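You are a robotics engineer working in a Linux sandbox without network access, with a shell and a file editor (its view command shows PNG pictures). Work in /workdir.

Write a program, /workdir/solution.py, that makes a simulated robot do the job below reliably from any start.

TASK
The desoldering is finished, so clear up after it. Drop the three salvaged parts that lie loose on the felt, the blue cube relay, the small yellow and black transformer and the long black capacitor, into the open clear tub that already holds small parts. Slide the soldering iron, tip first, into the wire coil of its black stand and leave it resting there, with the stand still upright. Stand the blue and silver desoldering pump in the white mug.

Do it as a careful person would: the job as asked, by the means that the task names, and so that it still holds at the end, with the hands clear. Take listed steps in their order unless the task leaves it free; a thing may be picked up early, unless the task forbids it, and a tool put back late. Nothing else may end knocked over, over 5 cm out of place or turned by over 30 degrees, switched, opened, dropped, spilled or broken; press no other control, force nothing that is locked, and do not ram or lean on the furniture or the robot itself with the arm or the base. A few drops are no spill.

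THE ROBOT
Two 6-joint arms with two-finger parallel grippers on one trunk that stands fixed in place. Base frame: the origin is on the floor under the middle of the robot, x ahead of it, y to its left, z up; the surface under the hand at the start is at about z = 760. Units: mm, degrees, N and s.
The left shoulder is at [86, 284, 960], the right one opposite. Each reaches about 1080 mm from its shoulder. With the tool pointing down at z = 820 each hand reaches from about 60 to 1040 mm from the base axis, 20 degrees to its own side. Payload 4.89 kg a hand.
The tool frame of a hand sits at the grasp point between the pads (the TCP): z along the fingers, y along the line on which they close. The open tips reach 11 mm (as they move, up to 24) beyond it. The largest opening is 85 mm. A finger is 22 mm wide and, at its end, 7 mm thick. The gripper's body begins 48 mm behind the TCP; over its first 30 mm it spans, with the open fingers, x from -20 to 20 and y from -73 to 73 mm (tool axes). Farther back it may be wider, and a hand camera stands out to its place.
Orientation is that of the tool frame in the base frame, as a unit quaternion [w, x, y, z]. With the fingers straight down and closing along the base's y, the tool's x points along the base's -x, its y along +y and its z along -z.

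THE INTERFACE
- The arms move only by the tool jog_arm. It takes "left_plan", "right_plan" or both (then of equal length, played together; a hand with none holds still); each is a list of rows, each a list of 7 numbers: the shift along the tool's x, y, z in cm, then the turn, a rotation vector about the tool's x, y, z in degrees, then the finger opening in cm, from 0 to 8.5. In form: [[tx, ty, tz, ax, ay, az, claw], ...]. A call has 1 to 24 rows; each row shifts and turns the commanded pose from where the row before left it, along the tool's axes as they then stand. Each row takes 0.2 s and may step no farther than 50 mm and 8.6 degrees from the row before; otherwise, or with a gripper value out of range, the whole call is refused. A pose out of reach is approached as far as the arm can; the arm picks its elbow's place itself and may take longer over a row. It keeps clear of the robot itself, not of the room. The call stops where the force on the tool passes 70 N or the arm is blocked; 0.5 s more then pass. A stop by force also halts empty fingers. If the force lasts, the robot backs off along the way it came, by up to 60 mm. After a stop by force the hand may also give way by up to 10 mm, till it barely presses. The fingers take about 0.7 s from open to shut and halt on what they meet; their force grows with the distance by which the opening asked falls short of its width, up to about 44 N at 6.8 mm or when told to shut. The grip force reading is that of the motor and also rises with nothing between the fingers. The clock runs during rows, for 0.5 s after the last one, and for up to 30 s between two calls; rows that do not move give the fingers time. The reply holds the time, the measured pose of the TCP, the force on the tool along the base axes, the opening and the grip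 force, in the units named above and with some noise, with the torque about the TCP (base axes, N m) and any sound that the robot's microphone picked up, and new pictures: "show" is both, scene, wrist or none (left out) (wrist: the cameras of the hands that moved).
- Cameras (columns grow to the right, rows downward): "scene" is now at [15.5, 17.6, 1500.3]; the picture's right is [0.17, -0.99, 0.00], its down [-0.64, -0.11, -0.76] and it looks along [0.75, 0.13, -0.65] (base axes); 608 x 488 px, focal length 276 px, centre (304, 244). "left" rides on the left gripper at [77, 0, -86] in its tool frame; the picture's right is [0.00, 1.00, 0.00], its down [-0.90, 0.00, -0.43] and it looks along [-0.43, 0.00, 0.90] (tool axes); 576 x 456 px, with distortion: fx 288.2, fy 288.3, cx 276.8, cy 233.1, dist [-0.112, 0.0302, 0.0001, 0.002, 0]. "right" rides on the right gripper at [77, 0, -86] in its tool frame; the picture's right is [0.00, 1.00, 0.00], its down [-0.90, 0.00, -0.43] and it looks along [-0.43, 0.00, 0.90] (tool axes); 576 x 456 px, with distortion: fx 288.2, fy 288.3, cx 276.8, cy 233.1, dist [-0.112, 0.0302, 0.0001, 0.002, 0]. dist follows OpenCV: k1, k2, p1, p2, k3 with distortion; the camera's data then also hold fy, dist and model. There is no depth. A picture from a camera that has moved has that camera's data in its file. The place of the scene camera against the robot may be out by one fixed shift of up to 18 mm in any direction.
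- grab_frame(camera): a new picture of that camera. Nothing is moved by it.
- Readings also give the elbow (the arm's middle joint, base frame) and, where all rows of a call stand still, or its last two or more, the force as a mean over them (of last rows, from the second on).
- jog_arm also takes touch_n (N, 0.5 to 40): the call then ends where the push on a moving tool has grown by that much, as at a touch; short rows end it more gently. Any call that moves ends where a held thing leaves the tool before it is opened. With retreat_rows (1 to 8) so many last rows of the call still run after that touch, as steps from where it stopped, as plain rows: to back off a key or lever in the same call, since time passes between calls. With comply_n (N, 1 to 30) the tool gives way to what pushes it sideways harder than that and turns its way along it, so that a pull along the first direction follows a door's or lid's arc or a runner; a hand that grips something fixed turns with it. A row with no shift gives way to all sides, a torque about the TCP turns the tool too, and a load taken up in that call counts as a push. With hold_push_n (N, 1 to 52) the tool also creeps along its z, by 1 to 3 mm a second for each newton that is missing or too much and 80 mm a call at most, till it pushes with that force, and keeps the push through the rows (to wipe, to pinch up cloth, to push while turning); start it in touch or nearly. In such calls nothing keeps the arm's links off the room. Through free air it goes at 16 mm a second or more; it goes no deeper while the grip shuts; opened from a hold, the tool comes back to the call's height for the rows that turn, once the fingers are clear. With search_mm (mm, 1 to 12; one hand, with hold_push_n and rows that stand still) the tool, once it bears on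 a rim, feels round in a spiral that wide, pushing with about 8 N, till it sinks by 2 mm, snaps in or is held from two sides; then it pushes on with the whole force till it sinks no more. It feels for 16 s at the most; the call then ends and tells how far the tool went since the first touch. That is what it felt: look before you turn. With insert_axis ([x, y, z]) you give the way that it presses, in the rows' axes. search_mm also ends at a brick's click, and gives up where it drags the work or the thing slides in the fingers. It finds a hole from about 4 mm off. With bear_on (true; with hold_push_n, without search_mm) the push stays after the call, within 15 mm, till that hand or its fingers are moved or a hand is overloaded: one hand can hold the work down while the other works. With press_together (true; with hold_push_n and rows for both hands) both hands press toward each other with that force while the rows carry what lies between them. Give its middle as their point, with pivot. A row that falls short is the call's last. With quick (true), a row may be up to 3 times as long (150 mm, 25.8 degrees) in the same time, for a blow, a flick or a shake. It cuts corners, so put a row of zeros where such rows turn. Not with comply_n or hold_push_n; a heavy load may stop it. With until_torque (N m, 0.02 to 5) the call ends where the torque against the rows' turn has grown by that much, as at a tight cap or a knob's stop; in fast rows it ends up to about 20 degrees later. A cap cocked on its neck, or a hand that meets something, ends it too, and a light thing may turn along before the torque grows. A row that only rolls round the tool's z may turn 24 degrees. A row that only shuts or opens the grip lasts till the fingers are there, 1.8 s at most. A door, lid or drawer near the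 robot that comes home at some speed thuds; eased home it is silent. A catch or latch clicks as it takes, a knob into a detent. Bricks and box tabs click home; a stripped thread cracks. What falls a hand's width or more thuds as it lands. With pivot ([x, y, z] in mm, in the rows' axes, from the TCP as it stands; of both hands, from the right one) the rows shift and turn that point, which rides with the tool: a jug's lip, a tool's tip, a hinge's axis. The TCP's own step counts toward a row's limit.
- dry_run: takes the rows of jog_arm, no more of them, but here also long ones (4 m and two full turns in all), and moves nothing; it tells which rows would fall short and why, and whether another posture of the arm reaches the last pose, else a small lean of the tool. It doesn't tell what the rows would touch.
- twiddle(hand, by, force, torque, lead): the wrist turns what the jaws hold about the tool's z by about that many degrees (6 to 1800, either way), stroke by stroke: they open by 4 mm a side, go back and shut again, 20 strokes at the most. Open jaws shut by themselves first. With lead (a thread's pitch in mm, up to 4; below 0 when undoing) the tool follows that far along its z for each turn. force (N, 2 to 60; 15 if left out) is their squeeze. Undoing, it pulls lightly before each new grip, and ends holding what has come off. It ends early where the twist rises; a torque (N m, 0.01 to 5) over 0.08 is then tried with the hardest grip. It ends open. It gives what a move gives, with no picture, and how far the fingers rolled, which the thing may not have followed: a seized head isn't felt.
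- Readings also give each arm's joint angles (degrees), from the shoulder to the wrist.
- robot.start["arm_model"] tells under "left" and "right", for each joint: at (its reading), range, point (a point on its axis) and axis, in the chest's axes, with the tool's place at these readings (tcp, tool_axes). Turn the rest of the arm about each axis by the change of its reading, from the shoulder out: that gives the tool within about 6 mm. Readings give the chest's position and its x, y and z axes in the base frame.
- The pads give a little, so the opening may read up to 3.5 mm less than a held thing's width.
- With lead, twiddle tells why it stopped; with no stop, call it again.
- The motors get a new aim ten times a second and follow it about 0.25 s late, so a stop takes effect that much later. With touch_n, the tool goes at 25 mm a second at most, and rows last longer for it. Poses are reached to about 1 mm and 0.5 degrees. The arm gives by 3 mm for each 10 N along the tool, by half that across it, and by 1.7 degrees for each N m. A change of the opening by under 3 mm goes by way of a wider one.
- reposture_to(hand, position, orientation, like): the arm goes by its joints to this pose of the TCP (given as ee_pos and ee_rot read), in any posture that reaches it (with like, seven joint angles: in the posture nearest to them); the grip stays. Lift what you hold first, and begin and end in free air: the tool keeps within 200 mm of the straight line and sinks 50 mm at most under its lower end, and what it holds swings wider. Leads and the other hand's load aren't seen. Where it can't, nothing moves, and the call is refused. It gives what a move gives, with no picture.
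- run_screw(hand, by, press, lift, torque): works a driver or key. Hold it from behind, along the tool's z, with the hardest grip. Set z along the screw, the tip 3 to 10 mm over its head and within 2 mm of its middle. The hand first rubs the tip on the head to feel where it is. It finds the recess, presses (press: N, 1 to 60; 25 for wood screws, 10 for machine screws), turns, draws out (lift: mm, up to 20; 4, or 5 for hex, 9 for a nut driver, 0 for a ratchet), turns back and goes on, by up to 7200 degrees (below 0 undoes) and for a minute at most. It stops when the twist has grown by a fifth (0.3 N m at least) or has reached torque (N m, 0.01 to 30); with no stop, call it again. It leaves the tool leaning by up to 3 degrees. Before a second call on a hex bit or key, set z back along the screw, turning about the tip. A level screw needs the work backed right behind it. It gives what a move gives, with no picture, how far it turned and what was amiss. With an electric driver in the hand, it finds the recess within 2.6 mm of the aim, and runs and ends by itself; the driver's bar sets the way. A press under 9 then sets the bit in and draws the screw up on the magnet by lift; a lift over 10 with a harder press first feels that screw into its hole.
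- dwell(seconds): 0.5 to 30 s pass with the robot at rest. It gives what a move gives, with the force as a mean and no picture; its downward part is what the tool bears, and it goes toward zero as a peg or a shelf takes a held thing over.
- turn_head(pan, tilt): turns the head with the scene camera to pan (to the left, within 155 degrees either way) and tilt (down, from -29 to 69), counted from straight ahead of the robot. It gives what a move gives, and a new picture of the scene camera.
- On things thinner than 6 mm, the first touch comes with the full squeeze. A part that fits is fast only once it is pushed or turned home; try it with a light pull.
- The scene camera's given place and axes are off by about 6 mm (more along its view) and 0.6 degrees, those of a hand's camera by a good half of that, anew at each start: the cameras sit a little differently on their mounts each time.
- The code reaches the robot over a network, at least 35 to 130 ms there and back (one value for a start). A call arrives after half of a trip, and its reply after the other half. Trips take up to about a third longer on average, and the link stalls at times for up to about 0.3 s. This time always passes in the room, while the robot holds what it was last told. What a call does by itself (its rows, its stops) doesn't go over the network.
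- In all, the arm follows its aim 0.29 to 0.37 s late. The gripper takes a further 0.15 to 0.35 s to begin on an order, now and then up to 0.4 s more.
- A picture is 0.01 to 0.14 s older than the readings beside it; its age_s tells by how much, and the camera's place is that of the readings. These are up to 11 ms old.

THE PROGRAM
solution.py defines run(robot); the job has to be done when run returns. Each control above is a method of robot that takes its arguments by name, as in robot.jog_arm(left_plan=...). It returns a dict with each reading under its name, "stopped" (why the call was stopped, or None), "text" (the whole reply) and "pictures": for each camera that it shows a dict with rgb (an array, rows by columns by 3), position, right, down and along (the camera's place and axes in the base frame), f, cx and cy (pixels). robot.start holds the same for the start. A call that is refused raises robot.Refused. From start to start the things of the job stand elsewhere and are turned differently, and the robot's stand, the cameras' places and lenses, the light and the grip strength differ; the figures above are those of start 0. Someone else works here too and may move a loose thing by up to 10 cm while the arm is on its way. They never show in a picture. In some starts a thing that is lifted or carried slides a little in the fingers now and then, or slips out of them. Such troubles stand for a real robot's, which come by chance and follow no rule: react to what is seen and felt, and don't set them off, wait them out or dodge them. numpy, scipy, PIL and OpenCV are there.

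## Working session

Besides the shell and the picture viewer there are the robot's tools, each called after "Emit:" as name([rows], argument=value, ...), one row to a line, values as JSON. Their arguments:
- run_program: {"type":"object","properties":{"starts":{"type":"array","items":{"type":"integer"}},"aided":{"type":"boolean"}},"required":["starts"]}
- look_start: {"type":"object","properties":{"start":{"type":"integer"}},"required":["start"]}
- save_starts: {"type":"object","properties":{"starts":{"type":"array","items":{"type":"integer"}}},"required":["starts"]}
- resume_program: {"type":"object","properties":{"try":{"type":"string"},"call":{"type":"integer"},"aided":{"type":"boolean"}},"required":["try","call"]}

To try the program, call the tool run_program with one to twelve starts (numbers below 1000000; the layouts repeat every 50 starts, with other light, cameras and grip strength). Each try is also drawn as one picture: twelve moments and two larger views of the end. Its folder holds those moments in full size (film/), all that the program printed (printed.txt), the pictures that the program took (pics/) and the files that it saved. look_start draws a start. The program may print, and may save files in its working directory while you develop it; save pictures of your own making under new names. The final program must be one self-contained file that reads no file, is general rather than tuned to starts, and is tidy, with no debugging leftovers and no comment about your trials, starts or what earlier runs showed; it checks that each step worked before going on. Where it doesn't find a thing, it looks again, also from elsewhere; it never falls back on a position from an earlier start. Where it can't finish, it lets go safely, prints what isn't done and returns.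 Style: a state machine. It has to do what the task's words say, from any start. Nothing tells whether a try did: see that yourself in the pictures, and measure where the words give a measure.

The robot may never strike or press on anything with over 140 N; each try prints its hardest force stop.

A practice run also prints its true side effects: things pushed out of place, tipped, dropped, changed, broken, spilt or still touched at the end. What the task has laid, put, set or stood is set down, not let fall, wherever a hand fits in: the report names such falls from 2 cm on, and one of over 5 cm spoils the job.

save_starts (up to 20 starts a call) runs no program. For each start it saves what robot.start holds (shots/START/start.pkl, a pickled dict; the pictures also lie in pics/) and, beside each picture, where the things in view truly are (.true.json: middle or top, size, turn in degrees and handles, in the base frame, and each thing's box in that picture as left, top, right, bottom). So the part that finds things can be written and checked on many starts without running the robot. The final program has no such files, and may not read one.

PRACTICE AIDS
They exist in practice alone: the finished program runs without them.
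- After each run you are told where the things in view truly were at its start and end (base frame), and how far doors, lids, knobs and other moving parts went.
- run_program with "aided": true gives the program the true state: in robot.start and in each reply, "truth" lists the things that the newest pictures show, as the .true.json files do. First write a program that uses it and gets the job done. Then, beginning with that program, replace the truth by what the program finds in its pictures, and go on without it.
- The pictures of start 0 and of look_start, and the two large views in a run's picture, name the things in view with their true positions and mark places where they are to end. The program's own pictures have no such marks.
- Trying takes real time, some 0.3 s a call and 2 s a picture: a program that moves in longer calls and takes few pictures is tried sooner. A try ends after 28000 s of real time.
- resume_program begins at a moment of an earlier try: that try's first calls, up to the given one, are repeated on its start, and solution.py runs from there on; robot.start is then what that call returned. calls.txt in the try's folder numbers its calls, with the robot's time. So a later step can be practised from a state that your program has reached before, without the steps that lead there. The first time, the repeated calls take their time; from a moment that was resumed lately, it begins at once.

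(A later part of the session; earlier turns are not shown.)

```bash
cd /workdir; wc -l src/*.py; cat src/a_base.py src/b_arm.py
```

```text
  127 src/a_base.py
  156 src/b_arm.py
  147 src/c_view.py
  340 src/d_things.py
  199 src/e_robot.py
  126 src/f_bench.py
  113 src/g_chores.py
  348 src/h_job.py
 1556 total
"""Clear up after desoldering: parts into the tub, iron into its stand, pump into the mug.

The hand cameras survey the bench and are calibrated on the felt's pattern. Each thing is found
by laying a model of its shape and colours over the pictures, and is looked at again just
before it is touched. A model of the arms keeps every move clear of what was seen. Units: mm,
degrees and N.
"""
import collections
import copy
import itertools

import cv2
import numpy as np
from scipy import ndimage
from scipy.optimize import least_squares
from scipy.spatial.transform import Rotation

TABLE = 760.0
HIGH = 1185.0
HANDS = ('left', 'right')
OTHER = dict(left='right', right='left')
SIDE = dict(left=1, right=-1)
UP = np.array([0.0, 0.0, 1.0])
NOTHING = np.zeros((0, 4))


class Trouble(Exception):
    """A step did not work out."""


# ---------------------------------------------------------------- geometry

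def unit(v):
    v = np.asarray(v, float)
    return v / np.maximum(np.linalg.norm(v, axis=-1, keepdims=True), 1e-9)


def dot(a, b):
    return (a * b).sum(-1)


def heading(degrees):
    return np.array([np.cos(np.radians(degrees)), np.sin(np.radians(degrees)), 0.0])


def pose(position=(0, 0, 0), rotation=np.eye(3)):
    T = np.eye(4)
    T[:3, :3], T[:3, 3] = rotation, position
    return T


def shift(x=0.0, y=0.0, z=0.0):
    return pose((x, y, z))


def turn(x=0.0, y=0.0, z=0.0):
    """The pose that only turns, by this rotation vector."""
    return pose(rotation=Rotation.from_rotvec([x, y, z], degrees=True).as_matrix())


def apply(T, points):
    return np.asarray(points, float) @ T[:3, :3].T + T[:3, 3]


def inverse(T):
    return pose(-T[:3, :3].T @ T[:3, 3], T[:3, :3].T)


def yaw_of(T):
    return float(np.degrees(np.arctan2(T[1, 0], T[0, 0])))


def gap(A, B):
    """Distance and angle between two poses."""
    cosine = (np.trace(A[:3, :3].T @ B[:3, :3]) - 1) / 2
    return np.linalg.norm(A[:3, 3] - B[:3, 3]), np.degrees(np.arccos(np.clip(cosine, -1, 1)))


def between(A, B, step=10.0, angle=3.0):
    """Poses on the straight way from A to B, with both ends."""
    distance, degrees = gap(A, B)
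    t = np.linspace(0, 1, int(max(distance / step, degrees / angle)) + 2)[:, None]
    spin = Rotation.from_matrix(A[:3, :3].T @ B[:3, :3]).as_rotvec()
    T = np.tile(np.eye(4), (len(t), 1, 1))
    T[:, :3, :3] = A[:3, :3] @ Rotation.from_rotvec(spin * t).as_matrix()
    T[:, :3, 3] = A[:3, 3] + t * (B[:3, 3] - A[:3, 3])
    return T


def downward(yaw, pitch=0.0, roll=0.0):
    """Fingers down with the camera towards `yaw`; pitch swings them towards the camera's side."""
    return turn(z=yaw) @ turn(x=180) @ turn(y=pitch) @ turn(x=roll)


def ring(radius, z=0.0, count=24):
    a = np.linspace(0, 2 * np.pi, count, endpoint=False)
    return np.column_stack([radius * np.cos(a), radius * np.sin(a), np.full(count, float(z))])


def box(*ranges):
    return np.array(list(itertools.product(*ranges)), float)


def beads(a, b, radius, count):
    """Balls (x, y, z, radius) strung from a to b."""
    return np.column_stack([np.linspace(a, b, count), np.broadcast_to(radius, count)])


def moved(T, balls):
    return np.column_stack([apply(T, balls[:, :3]), balls[:, 3]])


def lowest(balls):
    return np.min(balls[:, 2] - balls[:, 3])


def nearness(balls, others):
    """For each of the balls, the free space to the nearest of the others."""
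    a, b = balls[..., :3], others[:, :3]
    square = dot(a, a)[..., None] + dot(b, b) - 2 * a @ b.T
    return (np.sqrt(np.maximum(square, 0)) - others[:, 3]).min(-1) - balls[..., 3]


def floor_grid(x0, x1, y0, y1, z, step):
    X, Y = np.meshgrid(np.arange(x0, x1, step), np.arange(y0, y1, step), indexing='ij')
    return np.stack([X, Y, np.full(X.shape, z)], -1).astype(np.float32)


# ---------------------------------------------------------------- the arms and their room

def finger_reach(opening):
    """How far the fingertips stand beyond the TCP."""
    return np.sqrt(57.5 ** 2 - (opening / 2 - 5.7) ** 2) - 33.0


def finger_balls(opening):
    y, z = opening / 2 + 4, finger_reach(opening)
    return np.array([(x, s * y, z - back, 4.5) for s in (1, -1) for x in (-7, 7) for back in (4, 16)])


def finger_solids(opening):
    """The fingers and their links, as convex solids in the tool frame."""
    y, z = opening / 2, finger_reach(opening)
    finger = [box((-12, 12), (y, y + 8), (z, z - 38)),
              np.vstack([box((-12, 12), (y + 2, y + 13), [z - 35]), box((-18, 18), (y + 2, y + 31), [z - 49]),
                         box((-18, 18), (6, 70), [-70])])]
    return [points * (1, s, 1) for s in (1, -1) for points in finger]


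def hand_balls(opening):
    """The gripper behind its pads, its plug and its camera, as balls in the tool frame."""
    y, z = opening / 2, finger_reach(opening)
    half = [(6, y + 7, z - 31, 7), (-6, y + 7, z - 31, 7), (0, y + 17, z - 47, 15), (8, y / 2 + 8, -48, 12),
            (-8, y / 2 + 8, -48, 12), (7, y / 2 + 32, -48, 14), (-7, y / 2 + 32, -48, 14), (0, 50, -68, 19),
            (0, 22, -84, 28)]
    middle = [(0, 0, -108, 40), (0, 0, -138, 42), (-36, 0, -97, 23), (-36, 0, -121, 23),
              (78, 0, -95, 25), (52, 0, -112, 24)]
    return np.array(half + [(a, -b, c, r) for a, b, c, r in half] + middle, float)


def hanging(ends):
    """Balls for the room that cords may take as they arch from these ends down to the bench."""
    return np.array([(x, y, z, 75 + (top - z) / 7) for x, y, top in ends[:, :3]
                     for z in np.arange(top - 45, TABLE + 40, -45)]).reshape(-1, 4)


class Arm:
    """Kinematics of one arm; the right one is the mirror image of the left."""
    FOOT = np.array([60.0, 420.0, 960.0])
    UPPER, FORE, INSET, WRIST, TOOL = 425.0, 392.0, 134.0, 100.0, 242.0
    LOW = np.array([-110, -70, 14, -55, 22, -168])
    HIGH = np.array([110, 100, 150, 255, 158, 168])

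    def __init__(self, hand):
        self.mirror = np.array([1.0, 1.0 if hand == 'left' else -1.0, 1.0])

    @staticmethod
    def plane(azimuth):
        c, s = np.cos(azimuth), np.sin(azimuth)
        return np.stack([c, s, 0 * c], -1), np.stack([-s, c, 0 * c], -1)

    def joints(self, T):
        """Joint angles for tool poses; NaN where a pose is out of reach."""
        x, z = T[..., :3, 0] * self.mirror, T[..., :3, 2] * self.mirror
        wrist = T[..., :3, 3] * self.mirror - self.TOOL * z - self.FOOT
        with np.errstate(invalid='ignore'):
            azimuth = (np.arctan2(wrist[..., 1], wrist[..., 0])
                       + np.arcsin(self.INSET / np.hypot(wrist[..., 0], wrist[..., 1])))
            ahead, out = self.plane(azimuth)
            link = unit(np.cross(z, out))
            end = wrist - self.WRIST * link
            u, v = dot(end, ahead), end[..., 2]
            elbow = np.arccos((u * u + v * v - self.UPPER ** 2 - self.FORE ** 2) / (2 * self.UPPER * self.FORE))
            shoulder = np.arctan2(u, v) - np.arctan2(self.FORE * np.sin(elbow),
                                                     self.UPPER + self.FORE * np.cos(elbow))
            bend = shoulder + elbow - np.arctan2(dot(link, ahead), link[..., 2]) + np.pi / 2
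            q = np.degrees(np.stack([-azimuth, shoulder, elbow, bend, np.arccos(np.clip(-dot(z, out), -1, 1)),
                                     np.arctan2(dot(np.cross(link, x), z), -dot(link, x))], -1))
            q[..., 3] = (q[..., 3] + 76) % 360 - 76
        return q

    def slack(self, q):
        """Degrees left to the nearest joint limit."""
        return np.nan_to_num(np.minimum(q - self.LOW, self.HIGH - q).min(-1), nan=-99.0)

    def forward(self, q):
        """Tool poses and the balls of the arm's links for rows of joint angles."""
        q = np.radians(q)
        ahead, out = self.plane(-q[:, 0])

        def along(angle):
            return np.sin(angle)[:, None] * ahead + np.cos(angle)[:, None] * UP

        elbow = self.FOOT + self.UPPER * along(q[:, 1])
        end = elbow + self.FORE * along(q[:, 1] + q[:, 2])
        link = along(q[:, 1] + q[:, 2] - q[:, 3] + np.pi / 2)
        wrist = end - self.INSET * out + self.WRIST * link
        z = -np.cos(q[:, 4:5]) * out + np.sin(q[:, 4:5]) * np.cross(out, link)
        x = -np.cos(q[:, 5:]) * link + np.sin(q[:, 5:]) * np.cross(z, link)
        T = np.tile(np.eye(4), (len(q), 1, 1))
        T[:, :3, 0], T[:, :3, 2] = x * self.mirror, z * self.mirror
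        T[:, :3, 1] = np.cross(T[:, :3, 2], T[:, :3, 0])
        T[:, :3, 3] = (wrist + self.TOOL * z) * self.mirror
        bones = [(self.FOOT - 138 * out, elbow - 138 * out, 58, 7), (elbow - 170 * out, elbow + 20 * out, 62, 3),
                 (elbow - 7 * out, end - 7 * out, 45, 10), (end + 28 * out, end - 130 * out, 45, 5),
                 (wrist - 130 * link, wrist + 5 * link, 45, 4), (wrist - 30 * z, wrist + 80 * z, 44, 4)]
        centres = np.concatenate([np.linspace(a, b, n, axis=1) for a, b, _, n in bones], 1) * self.mirror
        radii = np.concatenate([np.full(n, r) for _, _, r, n in bones])
        return T, np.dstack([centres, np.broadcast_to(radii, centres.shape[:2])])


class Room:
    """What the arms must keep clear of: a height map of the bench, and balls for known things."""
    X0, X1, Y0, Y1, CELL, TALLEST = 200.0, 1240.0, -900.0, 900.0, 8.0, 392.0

    def __init__(self):
        self.field = None
        self.things, self.cords = {}, {}

    def carve(self, views):
        """Wherever a camera sees felt, the way to it is free; all else on the bench may be solid."""
        self.cells = floor_grid(self.X0, self.X1, self.Y0, self.Y1, TABLE, self.CELL)
        self.height = np.full(self.cells.shape[:2], self.TALLEST)
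        for level in np.arange(232.0, -1, -self.CELL):
            for view in views:
                self.height[view.sample(view.bare, self.cells + level * UP) > 0.9] = level
        felt = (from_above(views, [view.bare for view in views], self.cells)[0] > 0.8).sum((1, 2))
        bench = np.flatnonzero(felt > 0.35 * felt.max())
        self.height[:bench[0] + 2] = self.height[bench[-1] - 1:] = 0
        unknown = self.height == self.TALLEST
        self.height[unknown] = 64
        tall = ndimage.binary_opening(unknown, np.ones((5, 5)))
        self.height[ndimage.binary_dilation(tall, np.ones((5, 5)))] = self.TALLEST
        self.measure(self.things.values())

    def put(self, thing, T):
        """Let balls stand for a thing at T."""
        self.things[thing], self.cords[thing] = moved(T, thing.balls), hanging(moved(T, thing.cord_ends))
        self.measure([self.things[thing]])

    def take(self, thing):
        self.things[thing] = self.cords[thing] = NOTHING

    def measure(self, things):
        """The distance from each place to the height map, once the blur of these things is taken out of it."""
        for x, y, z, radius in itertools.chain(*things):
            near = np.hypot(self.cells[..., 0] - x, self.cells[..., 1] - y) < radius + 12 + (z - TABLE) / 4
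            self.height[near & (self.height < self.TALLEST)] = 0
        levels = np.arange(0.0, self.TALLEST + 200, self.CELL)
        free = (levels > self.height[..., None] - self.CELL) | (self.height[..., None] < 24)
        self.field = (ndimage.distance_transform_edt(free) * self.CELL - self.CELL / 2).astype(np.float32)

    def clearance(self, balls, others, ignore=None):
        """The free space around each of these balls, with further balls in the room and one thing left out."""
        centres = balls[..., :3]
        if self.field is None:
            room = centres[..., 2] - TABLE - self.TALLEST
            room[centres[..., 0] < self.X0] = 200.0
        else:
            index = (centres - (self.X0, self.Y0, TABLE)) / self.CELL
            room = ndimage.map_coordinates(self.field, np.moveaxis(index, -1, 0), order=1, mode='nearest')
        things = [b for thing, b in self.things.items() if thing is not ignore]
        return np.minimum(room - balls[..., 3], nearness(balls, np.vstack([*things, *self.cords.values(), others])))
```

```bash
cd /workdir; cat src/e_robot.py src/f_bench.py src/g_chores.py
```

```text
# ---------------------------------------------------------------- moving and looking

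PARK = {hand: shift(380, 400 * SIDE[hand], HIGH) @ downward(180) for hand in HANDS}
TRUNK = np.vstack([beads((0, 0, 1300), (0, 0, 1560), 130, 4)]
                  + [beads((30, y, 700), (30, y, 1180), 165, 7) for y in (-70, 70)])
SWING = np.array([1, 1, 1, 2, 2, 3])  # Degrees of each joint that move the hand about equally far.


class Body:
    """The robot, with moves that are checked against the room."""
    MARGIN = 12.0
    ALOFT = 135.0  # Above all loose things, wherever they may have been put.

    def __init__(self, robot):
        self.robot, self.state = robot, robot.start
        self.arms = {hand: Arm(hand) for hand in HANDS}
        self.claw = {hand: 85.0 for hand in HANDS}
        self.load = {hand: NOTHING for hand in HANDS}
        self.cord_ends = {hand: NOTHING for hand in HANDS}
        self.reserved = {hand: [] for hand in HANDS}
        self.mounts = {hand: inverse(self.tool(hand)) @ given_place(robot.start['pictures'][hand]) for hand in HANDS}
        self.came = {hand: [] for hand in HANDS}
        self.room = Room()

    def tool(self, hand):
        w, x, y, z = self.state[hand + '_ee_rot']
        return pose(self.state[hand + '_ee_pos'], Rotation.from_quat([x, y, z, w]).as_matrix())

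    def joints(self, hand):
        return np.delete(np.array(self.state[hand + '_joint angles'], float), 2)

    def width(self, hand):
        return self.state[hand + '_width']

    def view(self, hand, picture):
        return View(picture, hand, self.tool(hand), self.width(hand), self.mounts[hand])

    def look(self, hand):
        return self.view(hand, self.robot.grab_frame(camera=hand)['pictures'][hand])

    def balls(self, hand, q, extra):
        """The balls of the links and those given in the tool frame, for rows of joint angles."""
        T, links = self.arms[hand].forward(q)
        centres = extra[:, :3] @ T[:, :3, :3].transpose(0, 2, 1) + T[:, None, :3, 3]
        return links, np.dstack([centres, np.broadcast_to(extra[:, 3], centres.shape[:2])])

    def taken_by(self, hand, parked):
        """Balls, with room to spare, for an arm where it is or parks, and where it is about to go."""
        arm = self.arms[hand]
        q = np.array([arm.joints(PARK[hand]) if parked else self.joints(hand), *map(arm.joints, self.reserved[hand])])
        opening = max(self.width(hand), 45.0)
        links, front = self.balls(hand, q, np.vstack([hand_balls(opening), finger_balls(opening)]))
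        cords = [hanging(moved(T, self.cord_ends[hand])) for T in (self.tool(hand), *self.reserved[hand][:2])]
        return np.vstack([*links, *front, moved(self.tool(hand), self.load[hand]), *cords]) + (0, 0, 0, 18)

    def clearance(self, hand, q, opening=None, load=None, ignore=None, pads=True, parked=False):
        """For rows of joint angles, the free space around each ball of the arm, the hand and its load."""
        opening = self.width(hand) if opening is None else opening
        extra = [hand_balls(opening), self.load[hand] if load is None else load]
        links, front = self.balls(hand, q, np.vstack(extra + [finger_balls(opening)] * pads))
        rest = self.taken_by(OTHER[hand], parked)
        space = [self.room.clearance(links, rest) - 8, links[:, 10:, 2] - links[:, 10:, 3] - TABLE - 30,
                 self.room.clearance(front, np.vstack([rest, TRUNK]), ignore), front[..., 2] - front[..., 3] - TABLE]
        camera = front[:, len(extra[0]) - 2:, None]
        space.append((np.linalg.norm(camera[..., :3] - links[:, None, 10:25, :3], axis=-1)
                      - camera[..., 3] - links[:, None, 10:25, 3]).min(-1))
        space += [links[:, -4:-3, 0] - 200, nearness(links[:, 20:], TRUNK)]
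        return np.concatenate(space, 1)

    def judge(self, hand, poses, **how):
        """The clearance at each of these tool poses; far below zero where one is out of reach."""
        arm = self.arms[hand]
        q = arm.joints(np.asarray(poses))
        result = np.full(len(q), -999.0)
        reached = np.flatnonzero(arm.slack(q) > 0)
        for some in np.array_split(reached, len(reached) // 200 + 1):
            if len(some):
                result[some] = self.clearance(hand, q[some], **how).min(1)
        return result

    def rank(self, hand, costs, poses, least, count=1, **how):
        """The best (cost, index) of these rows of tool poses; tight room, tight joints and a long way cost more."""
        costs, poses, arm = np.asarray(costs, float), np.asarray(poses), self.arms[hand]
        q = arm.joints(poses)
        slack = arm.slack(q).min(1)
        way = np.abs((q[:, 0] - self.joints(hand)) / SWING).max(1)
        costs = costs + np.maximum(14 - slack, 0) + way / 10
        order, best = [k for k in np.argsort(costs) if slack[k] > 2], []
        for first in range(0, len(order), 60):
            some = order[first:first + 60]
            if len(best) == count and best[-1][0] <= costs[some[0]]:
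                break
            room = self.judge(hand, poses[some].reshape(-1, 4, 4), **how).reshape(len(some), -1).min(1)
            extra = np.interp(room - least, (0, 6, 15), (170, 18, 0))
            best += [(costs[k] + e, k) for k, e, r in zip(some, extra, room) if r >= least]
            best = sorted(best)[:count]
        return best

    def route(self, hand, goal, start=None, detours=500, **how):
        """A way to a tool pose, as straight legs of joint angles, or None. It is narrow only where its ends are."""
        arm, here = self.arms[hand], self.tool(hand) if start is None else start
        ends = np.array([arm.joints(here), arm.joints(goal)])
        if np.isnan(ends).any():
            return None
        first, last = self.clearance(hand, ends, **how) - 1.0
        balls = np.vstack([hand_balls(85), finger_balls(self.width(hand)), self.load[hand]])
        aloft = [max(TABLE + self.ALOFT - lowest(moved(T, balls)), 0) for T in (here, goal)]
        rises = box((0, 40, 100, 180), (0, 40, 100, 180))
        rises = rises[np.argsort(rises.sum(1), kind='stable')]
        vias = [[arm.joints(shift(z=h) @ T) for h, T in zip(rise, (here, goal)) if h]
                for rise in (*rises + aloft, *rises)] + [self.came[hand][:0:-1], self.came[hand][::-1]]
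        random = np.random.default_rng(int(self.state['time_s']))
        for spread in np.linspace(8, 45, detours):
            middles = [ends[0] + t * (ends[1] - ends[0]) for t in ((0.5,), (0.2, 0.8))[random.integers(2)]]
            jump = random.normal(0, spread, 6) * (0.6, 0.6, 0.6, 1, 1, 0.5) - (0, spread / 2, 0, 0, 0, 0)
            vias.append([np.clip(m + jump, arm.LOW, arm.HIGH) for m in middles])
        for widening, via in itertools.product((1.5, 0.0), vias):
            stops = np.array([ends[0], *via, ends[1]])
            if np.isnan(stops).any():
                continue
            legs = [np.linspace(a, b, int(np.abs((b - a) / SWING).max()) + 2) for a, b in zip(stops, stops[1:])]
            q = np.vstack(legs)
            gone = widening * np.arange(len(q))[:, None]
            needed = np.minimum(self.MARGIN, np.minimum(first + gone, last + gone[::-1]))
            if all((self.clearance(hand, q[::k], **how) >= needed[::k]).all() for k in (8, 1)):
                return legs
        return None

    def follow(self, hand, poses, step, **options):
        """Jog through these poses, `step` mm a row at most. Returns why it stopped, or None."""
        stops = [poses[0]]
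        for T, following in zip(poses[1:], list(poses[2:]) + [None]):
            distance, angle = (np.inf, 0) if following is None else gap(stops[-1], following)
            if distance > step or angle > min(8.0, step / 4):
                stops += list(between(stops[-1], T, step * 1.001, 8.01)[1:])
        rows = []
        for A, B in zip(stops, stops[1:]):
            D = inverse(A) @ B
            spin = Rotation.from_matrix(D[:3, :3]).as_rotvec(degrees=True)
            rows.append([float(v) for v in (*D[:3, 3] / 10, *spin, self.claw[hand] / 10)])
        for some in np.array_split(np.arange(len(rows)), (len(rows) - 1) // 24 + 1):
            self.state = self.robot.jog_arm(**{hand + '_plan': [rows[k] for k in some]}, **options)
            distance, angle = gap(self.tool(hand), stops[some[-1] + 1])
            if self.state['stopped'] or distance > 8 or angle > 3:
                return self.state['stopped'] or f'the {hand} hand fell short'
        return None

    def slide(self, hand, goal, step=15.0, **options):
        """Go straight to a pose. Returns why the move stopped, or None."""
        return self.follow(hand, [self.tool(hand), goal], step, **options)

    def settle(self, hand, goal, step=15.0):
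        """Take out what is left between the tool and a pose close by."""
        distance, angle = gap(self.tool(hand), goal)
        if distance > 0.8 or angle > 0.4:
            self.slide(hand, goal, step)

    def travel(self, hand, goal, step=36.0):
        """Go to a pose by a free way, slowly where that is narrow, and by a new way if the arm falls short."""
        for _ in range(3):
            legs = self.route(hand, goal)
            if legs is None:
                raise Trouble(f'no free way for the {hand} hand')
            self.came[hand] = [q[0] for q in legs]
            for q in legs:
                narrow = self.clearance(hand, q).min() < 22
                stopped = self.follow(hand, self.arms[hand].forward(q)[0], min(step, 20.0) if narrow else step)
                if stopped:
                    break
            if not stopped or self.state['stopped']:
                break
        if stopped:
            raise Trouble(stopped)

    def set_claw(self, hand, opening):
        self.claw[hand] = float(np.clip(opening, 0, 85))
        self.state = self.robot.jog_arm(**{hand + '_plan': [[0] * 6 + [self.claw[hand] / 10]] * 2})

    def park(self, hand):
        if gap(self.tool(hand), PARK[hand])[0] > 10:
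            self.travel(hand, PARK[hand])

    def gaze(self, hand, point, sights, distance):
        """Aim a camera at a point, as near to one of these lines of sight as the room allows. False if it can't."""
        offset = np.array([20.0, 0.0, distance])
        eye = self.mounts[hand][:3, 3]
        if not len(self.load[hand]) and self.claw[hand] < 85 and self.judge(hand, [self.tool(hand)], opening=85.0) > 5:
            self.set_claw(hand, 85)
        turns = np.array([downward(*angles) for angles in itertools.product(
            range(0, 360, 30), range(-45, 46, 15), range(-45, 46, 15))])
        off = np.degrees(np.arccos(np.clip(turns[:, :3, :3] @ unit(offset - eye) @ unit(sights).T, -1, 1))).min(1)
        poses = np.array([shift(*point) @ R @ shift(*-offset) for R in turns[off < 40]])
        ray = beads(eye, offset - 70 * unit(offset - eye), -15, 12)
        for _, k in self.rank(hand, off[off < 40], poses[:, None], 12, 4, load=np.vstack([self.load[hand], ray])):
            if self.route(hand, poses[k]):
                self.travel(hand, poses[k])
                return True
        return False

class Bench:
    """Where the things were last known to be, and the looking that finds them."""

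    def __init__(self, body):
        self.body, self.places, self.sure = body, {}, set()
        self.views, self.recent, self.surveys = [], collections.deque(maxlen=8), 0

    def note(self, model, T):
        self.places[model] = T
        self.sure.add(model)
        self.body.room.put(model, T)

    def take(self, model):
        """The thing has left its place in a hand."""
        self.sure.discard(model)
        self.body.room.take(model)

    def look(self, hand):
        self.recent.append(self.body.look(hand))
        return self.recent[-1]

    def tour(self, views):
        """Pictures of the whole bench: first from above all that may stand there, then from close by."""
        body = self.body
        for hand in HANDS:
            body.park(hand)
            views.append(body.look(hand))
        for hand, side in SIDE.items():
            for T in (shift(790, side * 190, HIGH) @ downward(side * -45, 18),
                      shift(480, side * 250, HIGH) @ downward(180, 8)):
                body.travel(hand, T)
                views.append(body.look(hand))
            body.park(hand)
        if body.room.field is None:
            body.room.carve(views)
        for hand, side in SIDE.items():
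            for x, y, yaw, pitch in ((600, 60, -90, -10), (700, -20, 90, 15)):
                poses = [shift(x - back, side * (y - over), 960 + up) @ downward(side * yaw, pitch)
                         for up in (0, 40, 80, 150) for over in (0, 60, 120) for back in (0, 80)]
                for k in np.flatnonzero(body.judge(hand, poses) > 25)[:1]:
                    body.travel(hand, poses[k])
                    views.append(body.look(hand))
            body.park(hand)
        return views

    def survey(self, models):
        """Map the bench and find these things on it. The first survey also calibrates the cameras."""
        body, first = self.body, not self.views
        self.surveys += 1
        self.views = self.tour([body.look(hand) for hand in HANDS if first])
        if first:
            body.mounts = calibrate(self.views, body.mounts)
        body.room.carve(self.views)
        for model in models:
            self.search(model, self.views, BENCH)

    def vacant(self, model, T):
        """Whether a part or a vessel at T would be neither in a vessel nor a piece of a larger thing."""
        point = apply(T, model.middle)[:2]
        if model in PARTS or model in (TUB, MUG):
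            others = (TUB, MUG, STAND, IRON, PUMP) if model in PARTS else (TUB, MUG)
            for other in self.sure.intersection(others) - {model}:
                balls = moved(self.places[other], other.footing)
                if (np.linalg.norm(balls[:, :2] - point, axis=1) < balls[:, 3] + getattr(model, 'radius', 3)).any():
                    return False
        return True

    def search(self, model, views, area, strictness=1.0):
        """Find a thing in an area (x0, x1, y0, y1). Returns whether the views show it there."""
        quality, T = model.find(views, area, lambda T: self.vacant(model, T))
        self.sure.discard(model)
        if quality >= strictness * model.least:
            self.note(model, T)
        return model in self.sure

    def update(self, model, views):
        """Take a thing's place from new views, which may show it moved. Returns whether they show it."""
        quality, T = model.track(views, self.places[model])
        if quality >= 1.5 * model.least:
            self.note(model, T)
            return True
        return self.search(model, views, around(apply(self.places[model], model.middle), 130))

    def review(self, views):
        """Follow the things that stand on the bench, where these views clearly show one of them shifted."""
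        for model in self.sure & {TUB, MUG, STAND}:
            place = self.places[model]
            if views and model.track(views, place)[0] < 1.5 * model.least:
                quality, T = model.find(views, around(place[:3, 3], 120), lambda T: self.vacant(model, T))
                if quality >= 1.5 * model.least and gap(T, place)[0] > 12 and gap(T, place)[1] < 60:
                    self.note(model, T)

    def glances(self, model, hands):
        """Ever more views of a thing's last place, from above and from the sides."""
        body, views = self.body, []
        point = np.r_[apply(self.places[model], model.middle)[:2], TABLE + 30]
        for hand in hands:
            if not len(body.load[OTHER[hand]]):
                body.park(OTHER[hand])
            for sight in (-UP, heading(50) - 1.5 * UP, heading(-50) - 1.5 * UP):
                if body.gaze(hand, point, [sight], 240):
                    views.append(self.look(hand))
                    yield views

    def locate(self, model, hands):
        """Make sure of a thing: about its last place, then with free hands all over the bench."""
        if model not in self.sure and model in self.places:
            area = around(apply(self.places[model], model.middle), 200)
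            any(self.search(model, views, area) for views in self.glances(model, hands))
        if model not in self.sure and self.surveys < 4 and not any(len(load) for load in self.body.load.values()):
            self.survey([model])
        if model not in self.sure:
            raise Trouble(f'the {model.name} was not found')

    def clutter(self, grips, width, opening):
        """For each grip, the share of the felt under the fingers that something else covers."""
        z = finger_reach(opening)
        ys = np.linspace(width / 2 + 5, opening / 2 + 9, 6)
        spots = np.array([apply(G, box(np.linspace(-13, 13, 7), np.r_[ys, -ys], [z])) for G in grips])
        spots[..., 2] = TABLE + 3
        covered, known = 0, 1e-9
        for view in (*self.views, *self.recent):
            weight = view.sample(view.seen, spots) * (200 / np.linalg.norm(view.eye - spots[0, 0])) ** 4
            covered, known = covered + weight * view.sample(view.colours['any'], spots), known + weight
        return ramp(covered / known, 0.3, 0.7).mean(1)

# ---------------------------------------------------------------- the chores

def pinch(point, R, width, opening):
    """The tool pose, turned like R, that closes on a point with the fingertips just off the felt."""
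    tips = TABLE + 2.0 + 11.0 * abs(R[2, 0]) + (opening / 2 + 6.0) * abs(R[2, 1])
    return shift(*point) @ R @ shift(z=(point[2] - tips) / -R[2, 2] - finger_reach(width))


class Chore:
    """One thing and its target."""
    sidesteps = [(0, 0, 0)]

    def eased(self, tool, place):
        """The tool's pose in which the thing is let go, once it bears in a target at `place`."""
        return tool

    def passage(self, seat, way_out, place):
        """The tool's poses before, at and after the seat."""
        eased = self.eased(seat, place)
        return [shift(*self.stops[0] * way_out) @ seat, seat, eased, self.retreat(eased, way_out)]

    def over_target(self, places):
        """Whether the thing was last known to be at or over its target."""
        offset = apply(places[self.thing], self.thing.middle) - places[self.target][:3, 3]
        return np.hypot(*offset[:2]) < self.spread


class PartChore(Chore):
    """A loose part goes into the tub."""
    target, spread, lift, loosen, step_over = TUB, 50.0, 60.0, 8.0, 3.0
    stops, slack, beyond = (70.0,), 25.0, 0.0

    def __init__(self, thing, width, turns, rolls):
        self.thing, self.text, self.turns, self.rolls = thing, f'the {thing.name} into the tub', turns, rolls
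        self.width, self.narrowest, self.opening = width, width - 6, width + 16
        self.leans = [((abs(pitch) + abs(roll)) / 3, downward(yaw, pitch, roll))
                      for yaw, pitch, roll in box(range(0, 360, 20), range(-36, 37, 12), (0, -12, 12, -24, 24))]

    def grips(self, T):
        """Pairs (cost, tool pose) for taking the thing where it lies."""
        point = apply(T, self.thing.middle)
        return [(max(pitch / 3, -pitch / 1.5) + abs(skew) + 1.5 * abs(roll),
                 pinch(point, downward(yaw_of(T) + yaw + skew, pitch, roll), self.width, self.opening))
                for yaw, skew, pitch, roll in box(self.turns, range(-30, 31, 10), range(-24, 49, 8), self.rolls)]

    def seats(self, place, hold):
        """Triples (cost, tool pose at the end, way out) for bringing the thing to a target at `place`."""
        back = shift(*-apply(hold, self.thing.middle))
        return [(cost + (height - 27) * 1.2,
                 shift(*place[:3, 3] + height * UP + (62 - height) * R[:3, 2] * (1, 1, 0)) @ R @ back,
                 unit(UP - R[:3, 2])) for cost, R in self.leans for height in (27, 36, 46)]

    def retreat(self, seat, way_out):
        return shift(*self.stops[0] * way_out) @ seat


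class RodChore(Chore):
    """A long tool is taken from above, with the fingers slanted towards its front end."""
    opening, spread, lift, loosen, step_over = 36.0, 160.0, 110.0, 20.0, 5.0

    def grips(self, T):
        grips = []
        for cost, station, most in self.stations:
            point = apply(T, (station, 0, 0))
            grips += [(cost + (most - slant) / 3, pinch(point, downward(yaw_of(T) + 180, slant), self.width, 0))
                      for slant in range(most, -16, -12)]
            grips += [(cost + 14 + (most - slant) / 3, pinch(point, downward(yaw_of(T), -slant), self.width, 0))
                      for slant in (24, 12, 0, -12)]
        return grips

    def retreat(self, seat, way_out):
        return seat @ shift(z=-60)


class IronChore(RodChore):
    """The iron is slid into the coil until its grip bears on the collar."""
    thing, target, text = IRON, STAND, 'the soldering iron into its stand'
    width, narrowest, stations = 18.5, 14.0, ((0, 132, 42), (3, 120, 42), (3, 145, 42))
    DEPTH, SAG = 68.0, 8.0
    stops, slack, beyond = (DEPTH + 24, 24.0), 5.0, 7.0
    sidesteps = [(0, 0, 0), *ring(2.5, count=6)]

    def seats(self, place, hold):
        coil = place @ COIL
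        return [(abs(roll) / 6, coil @ shift(-self.DEPTH) @ turn(x=roll) @ inverse(hold), coil[:3, 0])
                for roll in range(-90, 91, 10)]

    def rests(self, place):
        """Poses in which the thing may rest in a target at `place`."""
        return [place @ COIL @ shift(z=-2) @ turn(y=sag) @ shift(-self.DEPTH) for sag in (self.SAG / 2, self.SAG)]

    def eased(self, tool, place):
        """The iron has play in the coil; falling through it would tip the light stand over."""
        edge = place @ COIL @ shift(z=-10)
        return edge @ shift(1, 0, -2) @ turn(y=self.SAG) @ inverse(edge) @ tool


class PumpChore(RodChore):
    """The pump is stood on its nozzle, close to leaning on the mug's rim."""
    thing, target, text = PUMP, MUG, 'the desoldering pump into the mug'
    width, narrowest, stations = 21.0, 6.0, ((0, 176, 54), (16, 121, 24))
    FLOOR, LEAN = 8.0, 12.0
    stops, slack, beyond = (112.0,), 12.0, 7.0

    def seats(self, place, hold):
        return [(abs(roll) / 6, place @ shift(z=self.FLOOR) @ turn(z=yaw) @ turn(y=self.LEAN - 90) @ turn(x=roll)
                 @ inverse(hold), UP) for yaw in range(0, 360, 15) for roll in (0, -40, 40)]

    def rests(self, place):
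        """Poses in which the thing may rest in a target at `place`."""
        return [place @ turn(z=yaw) @ shift(24 - 87 * np.tan(np.radians(lean)), 0, self.FLOOR) @ turn(y=lean - 90)
                for lean in (12, 19, 26, 32) for yaw in range(0, 360, 12)]
```

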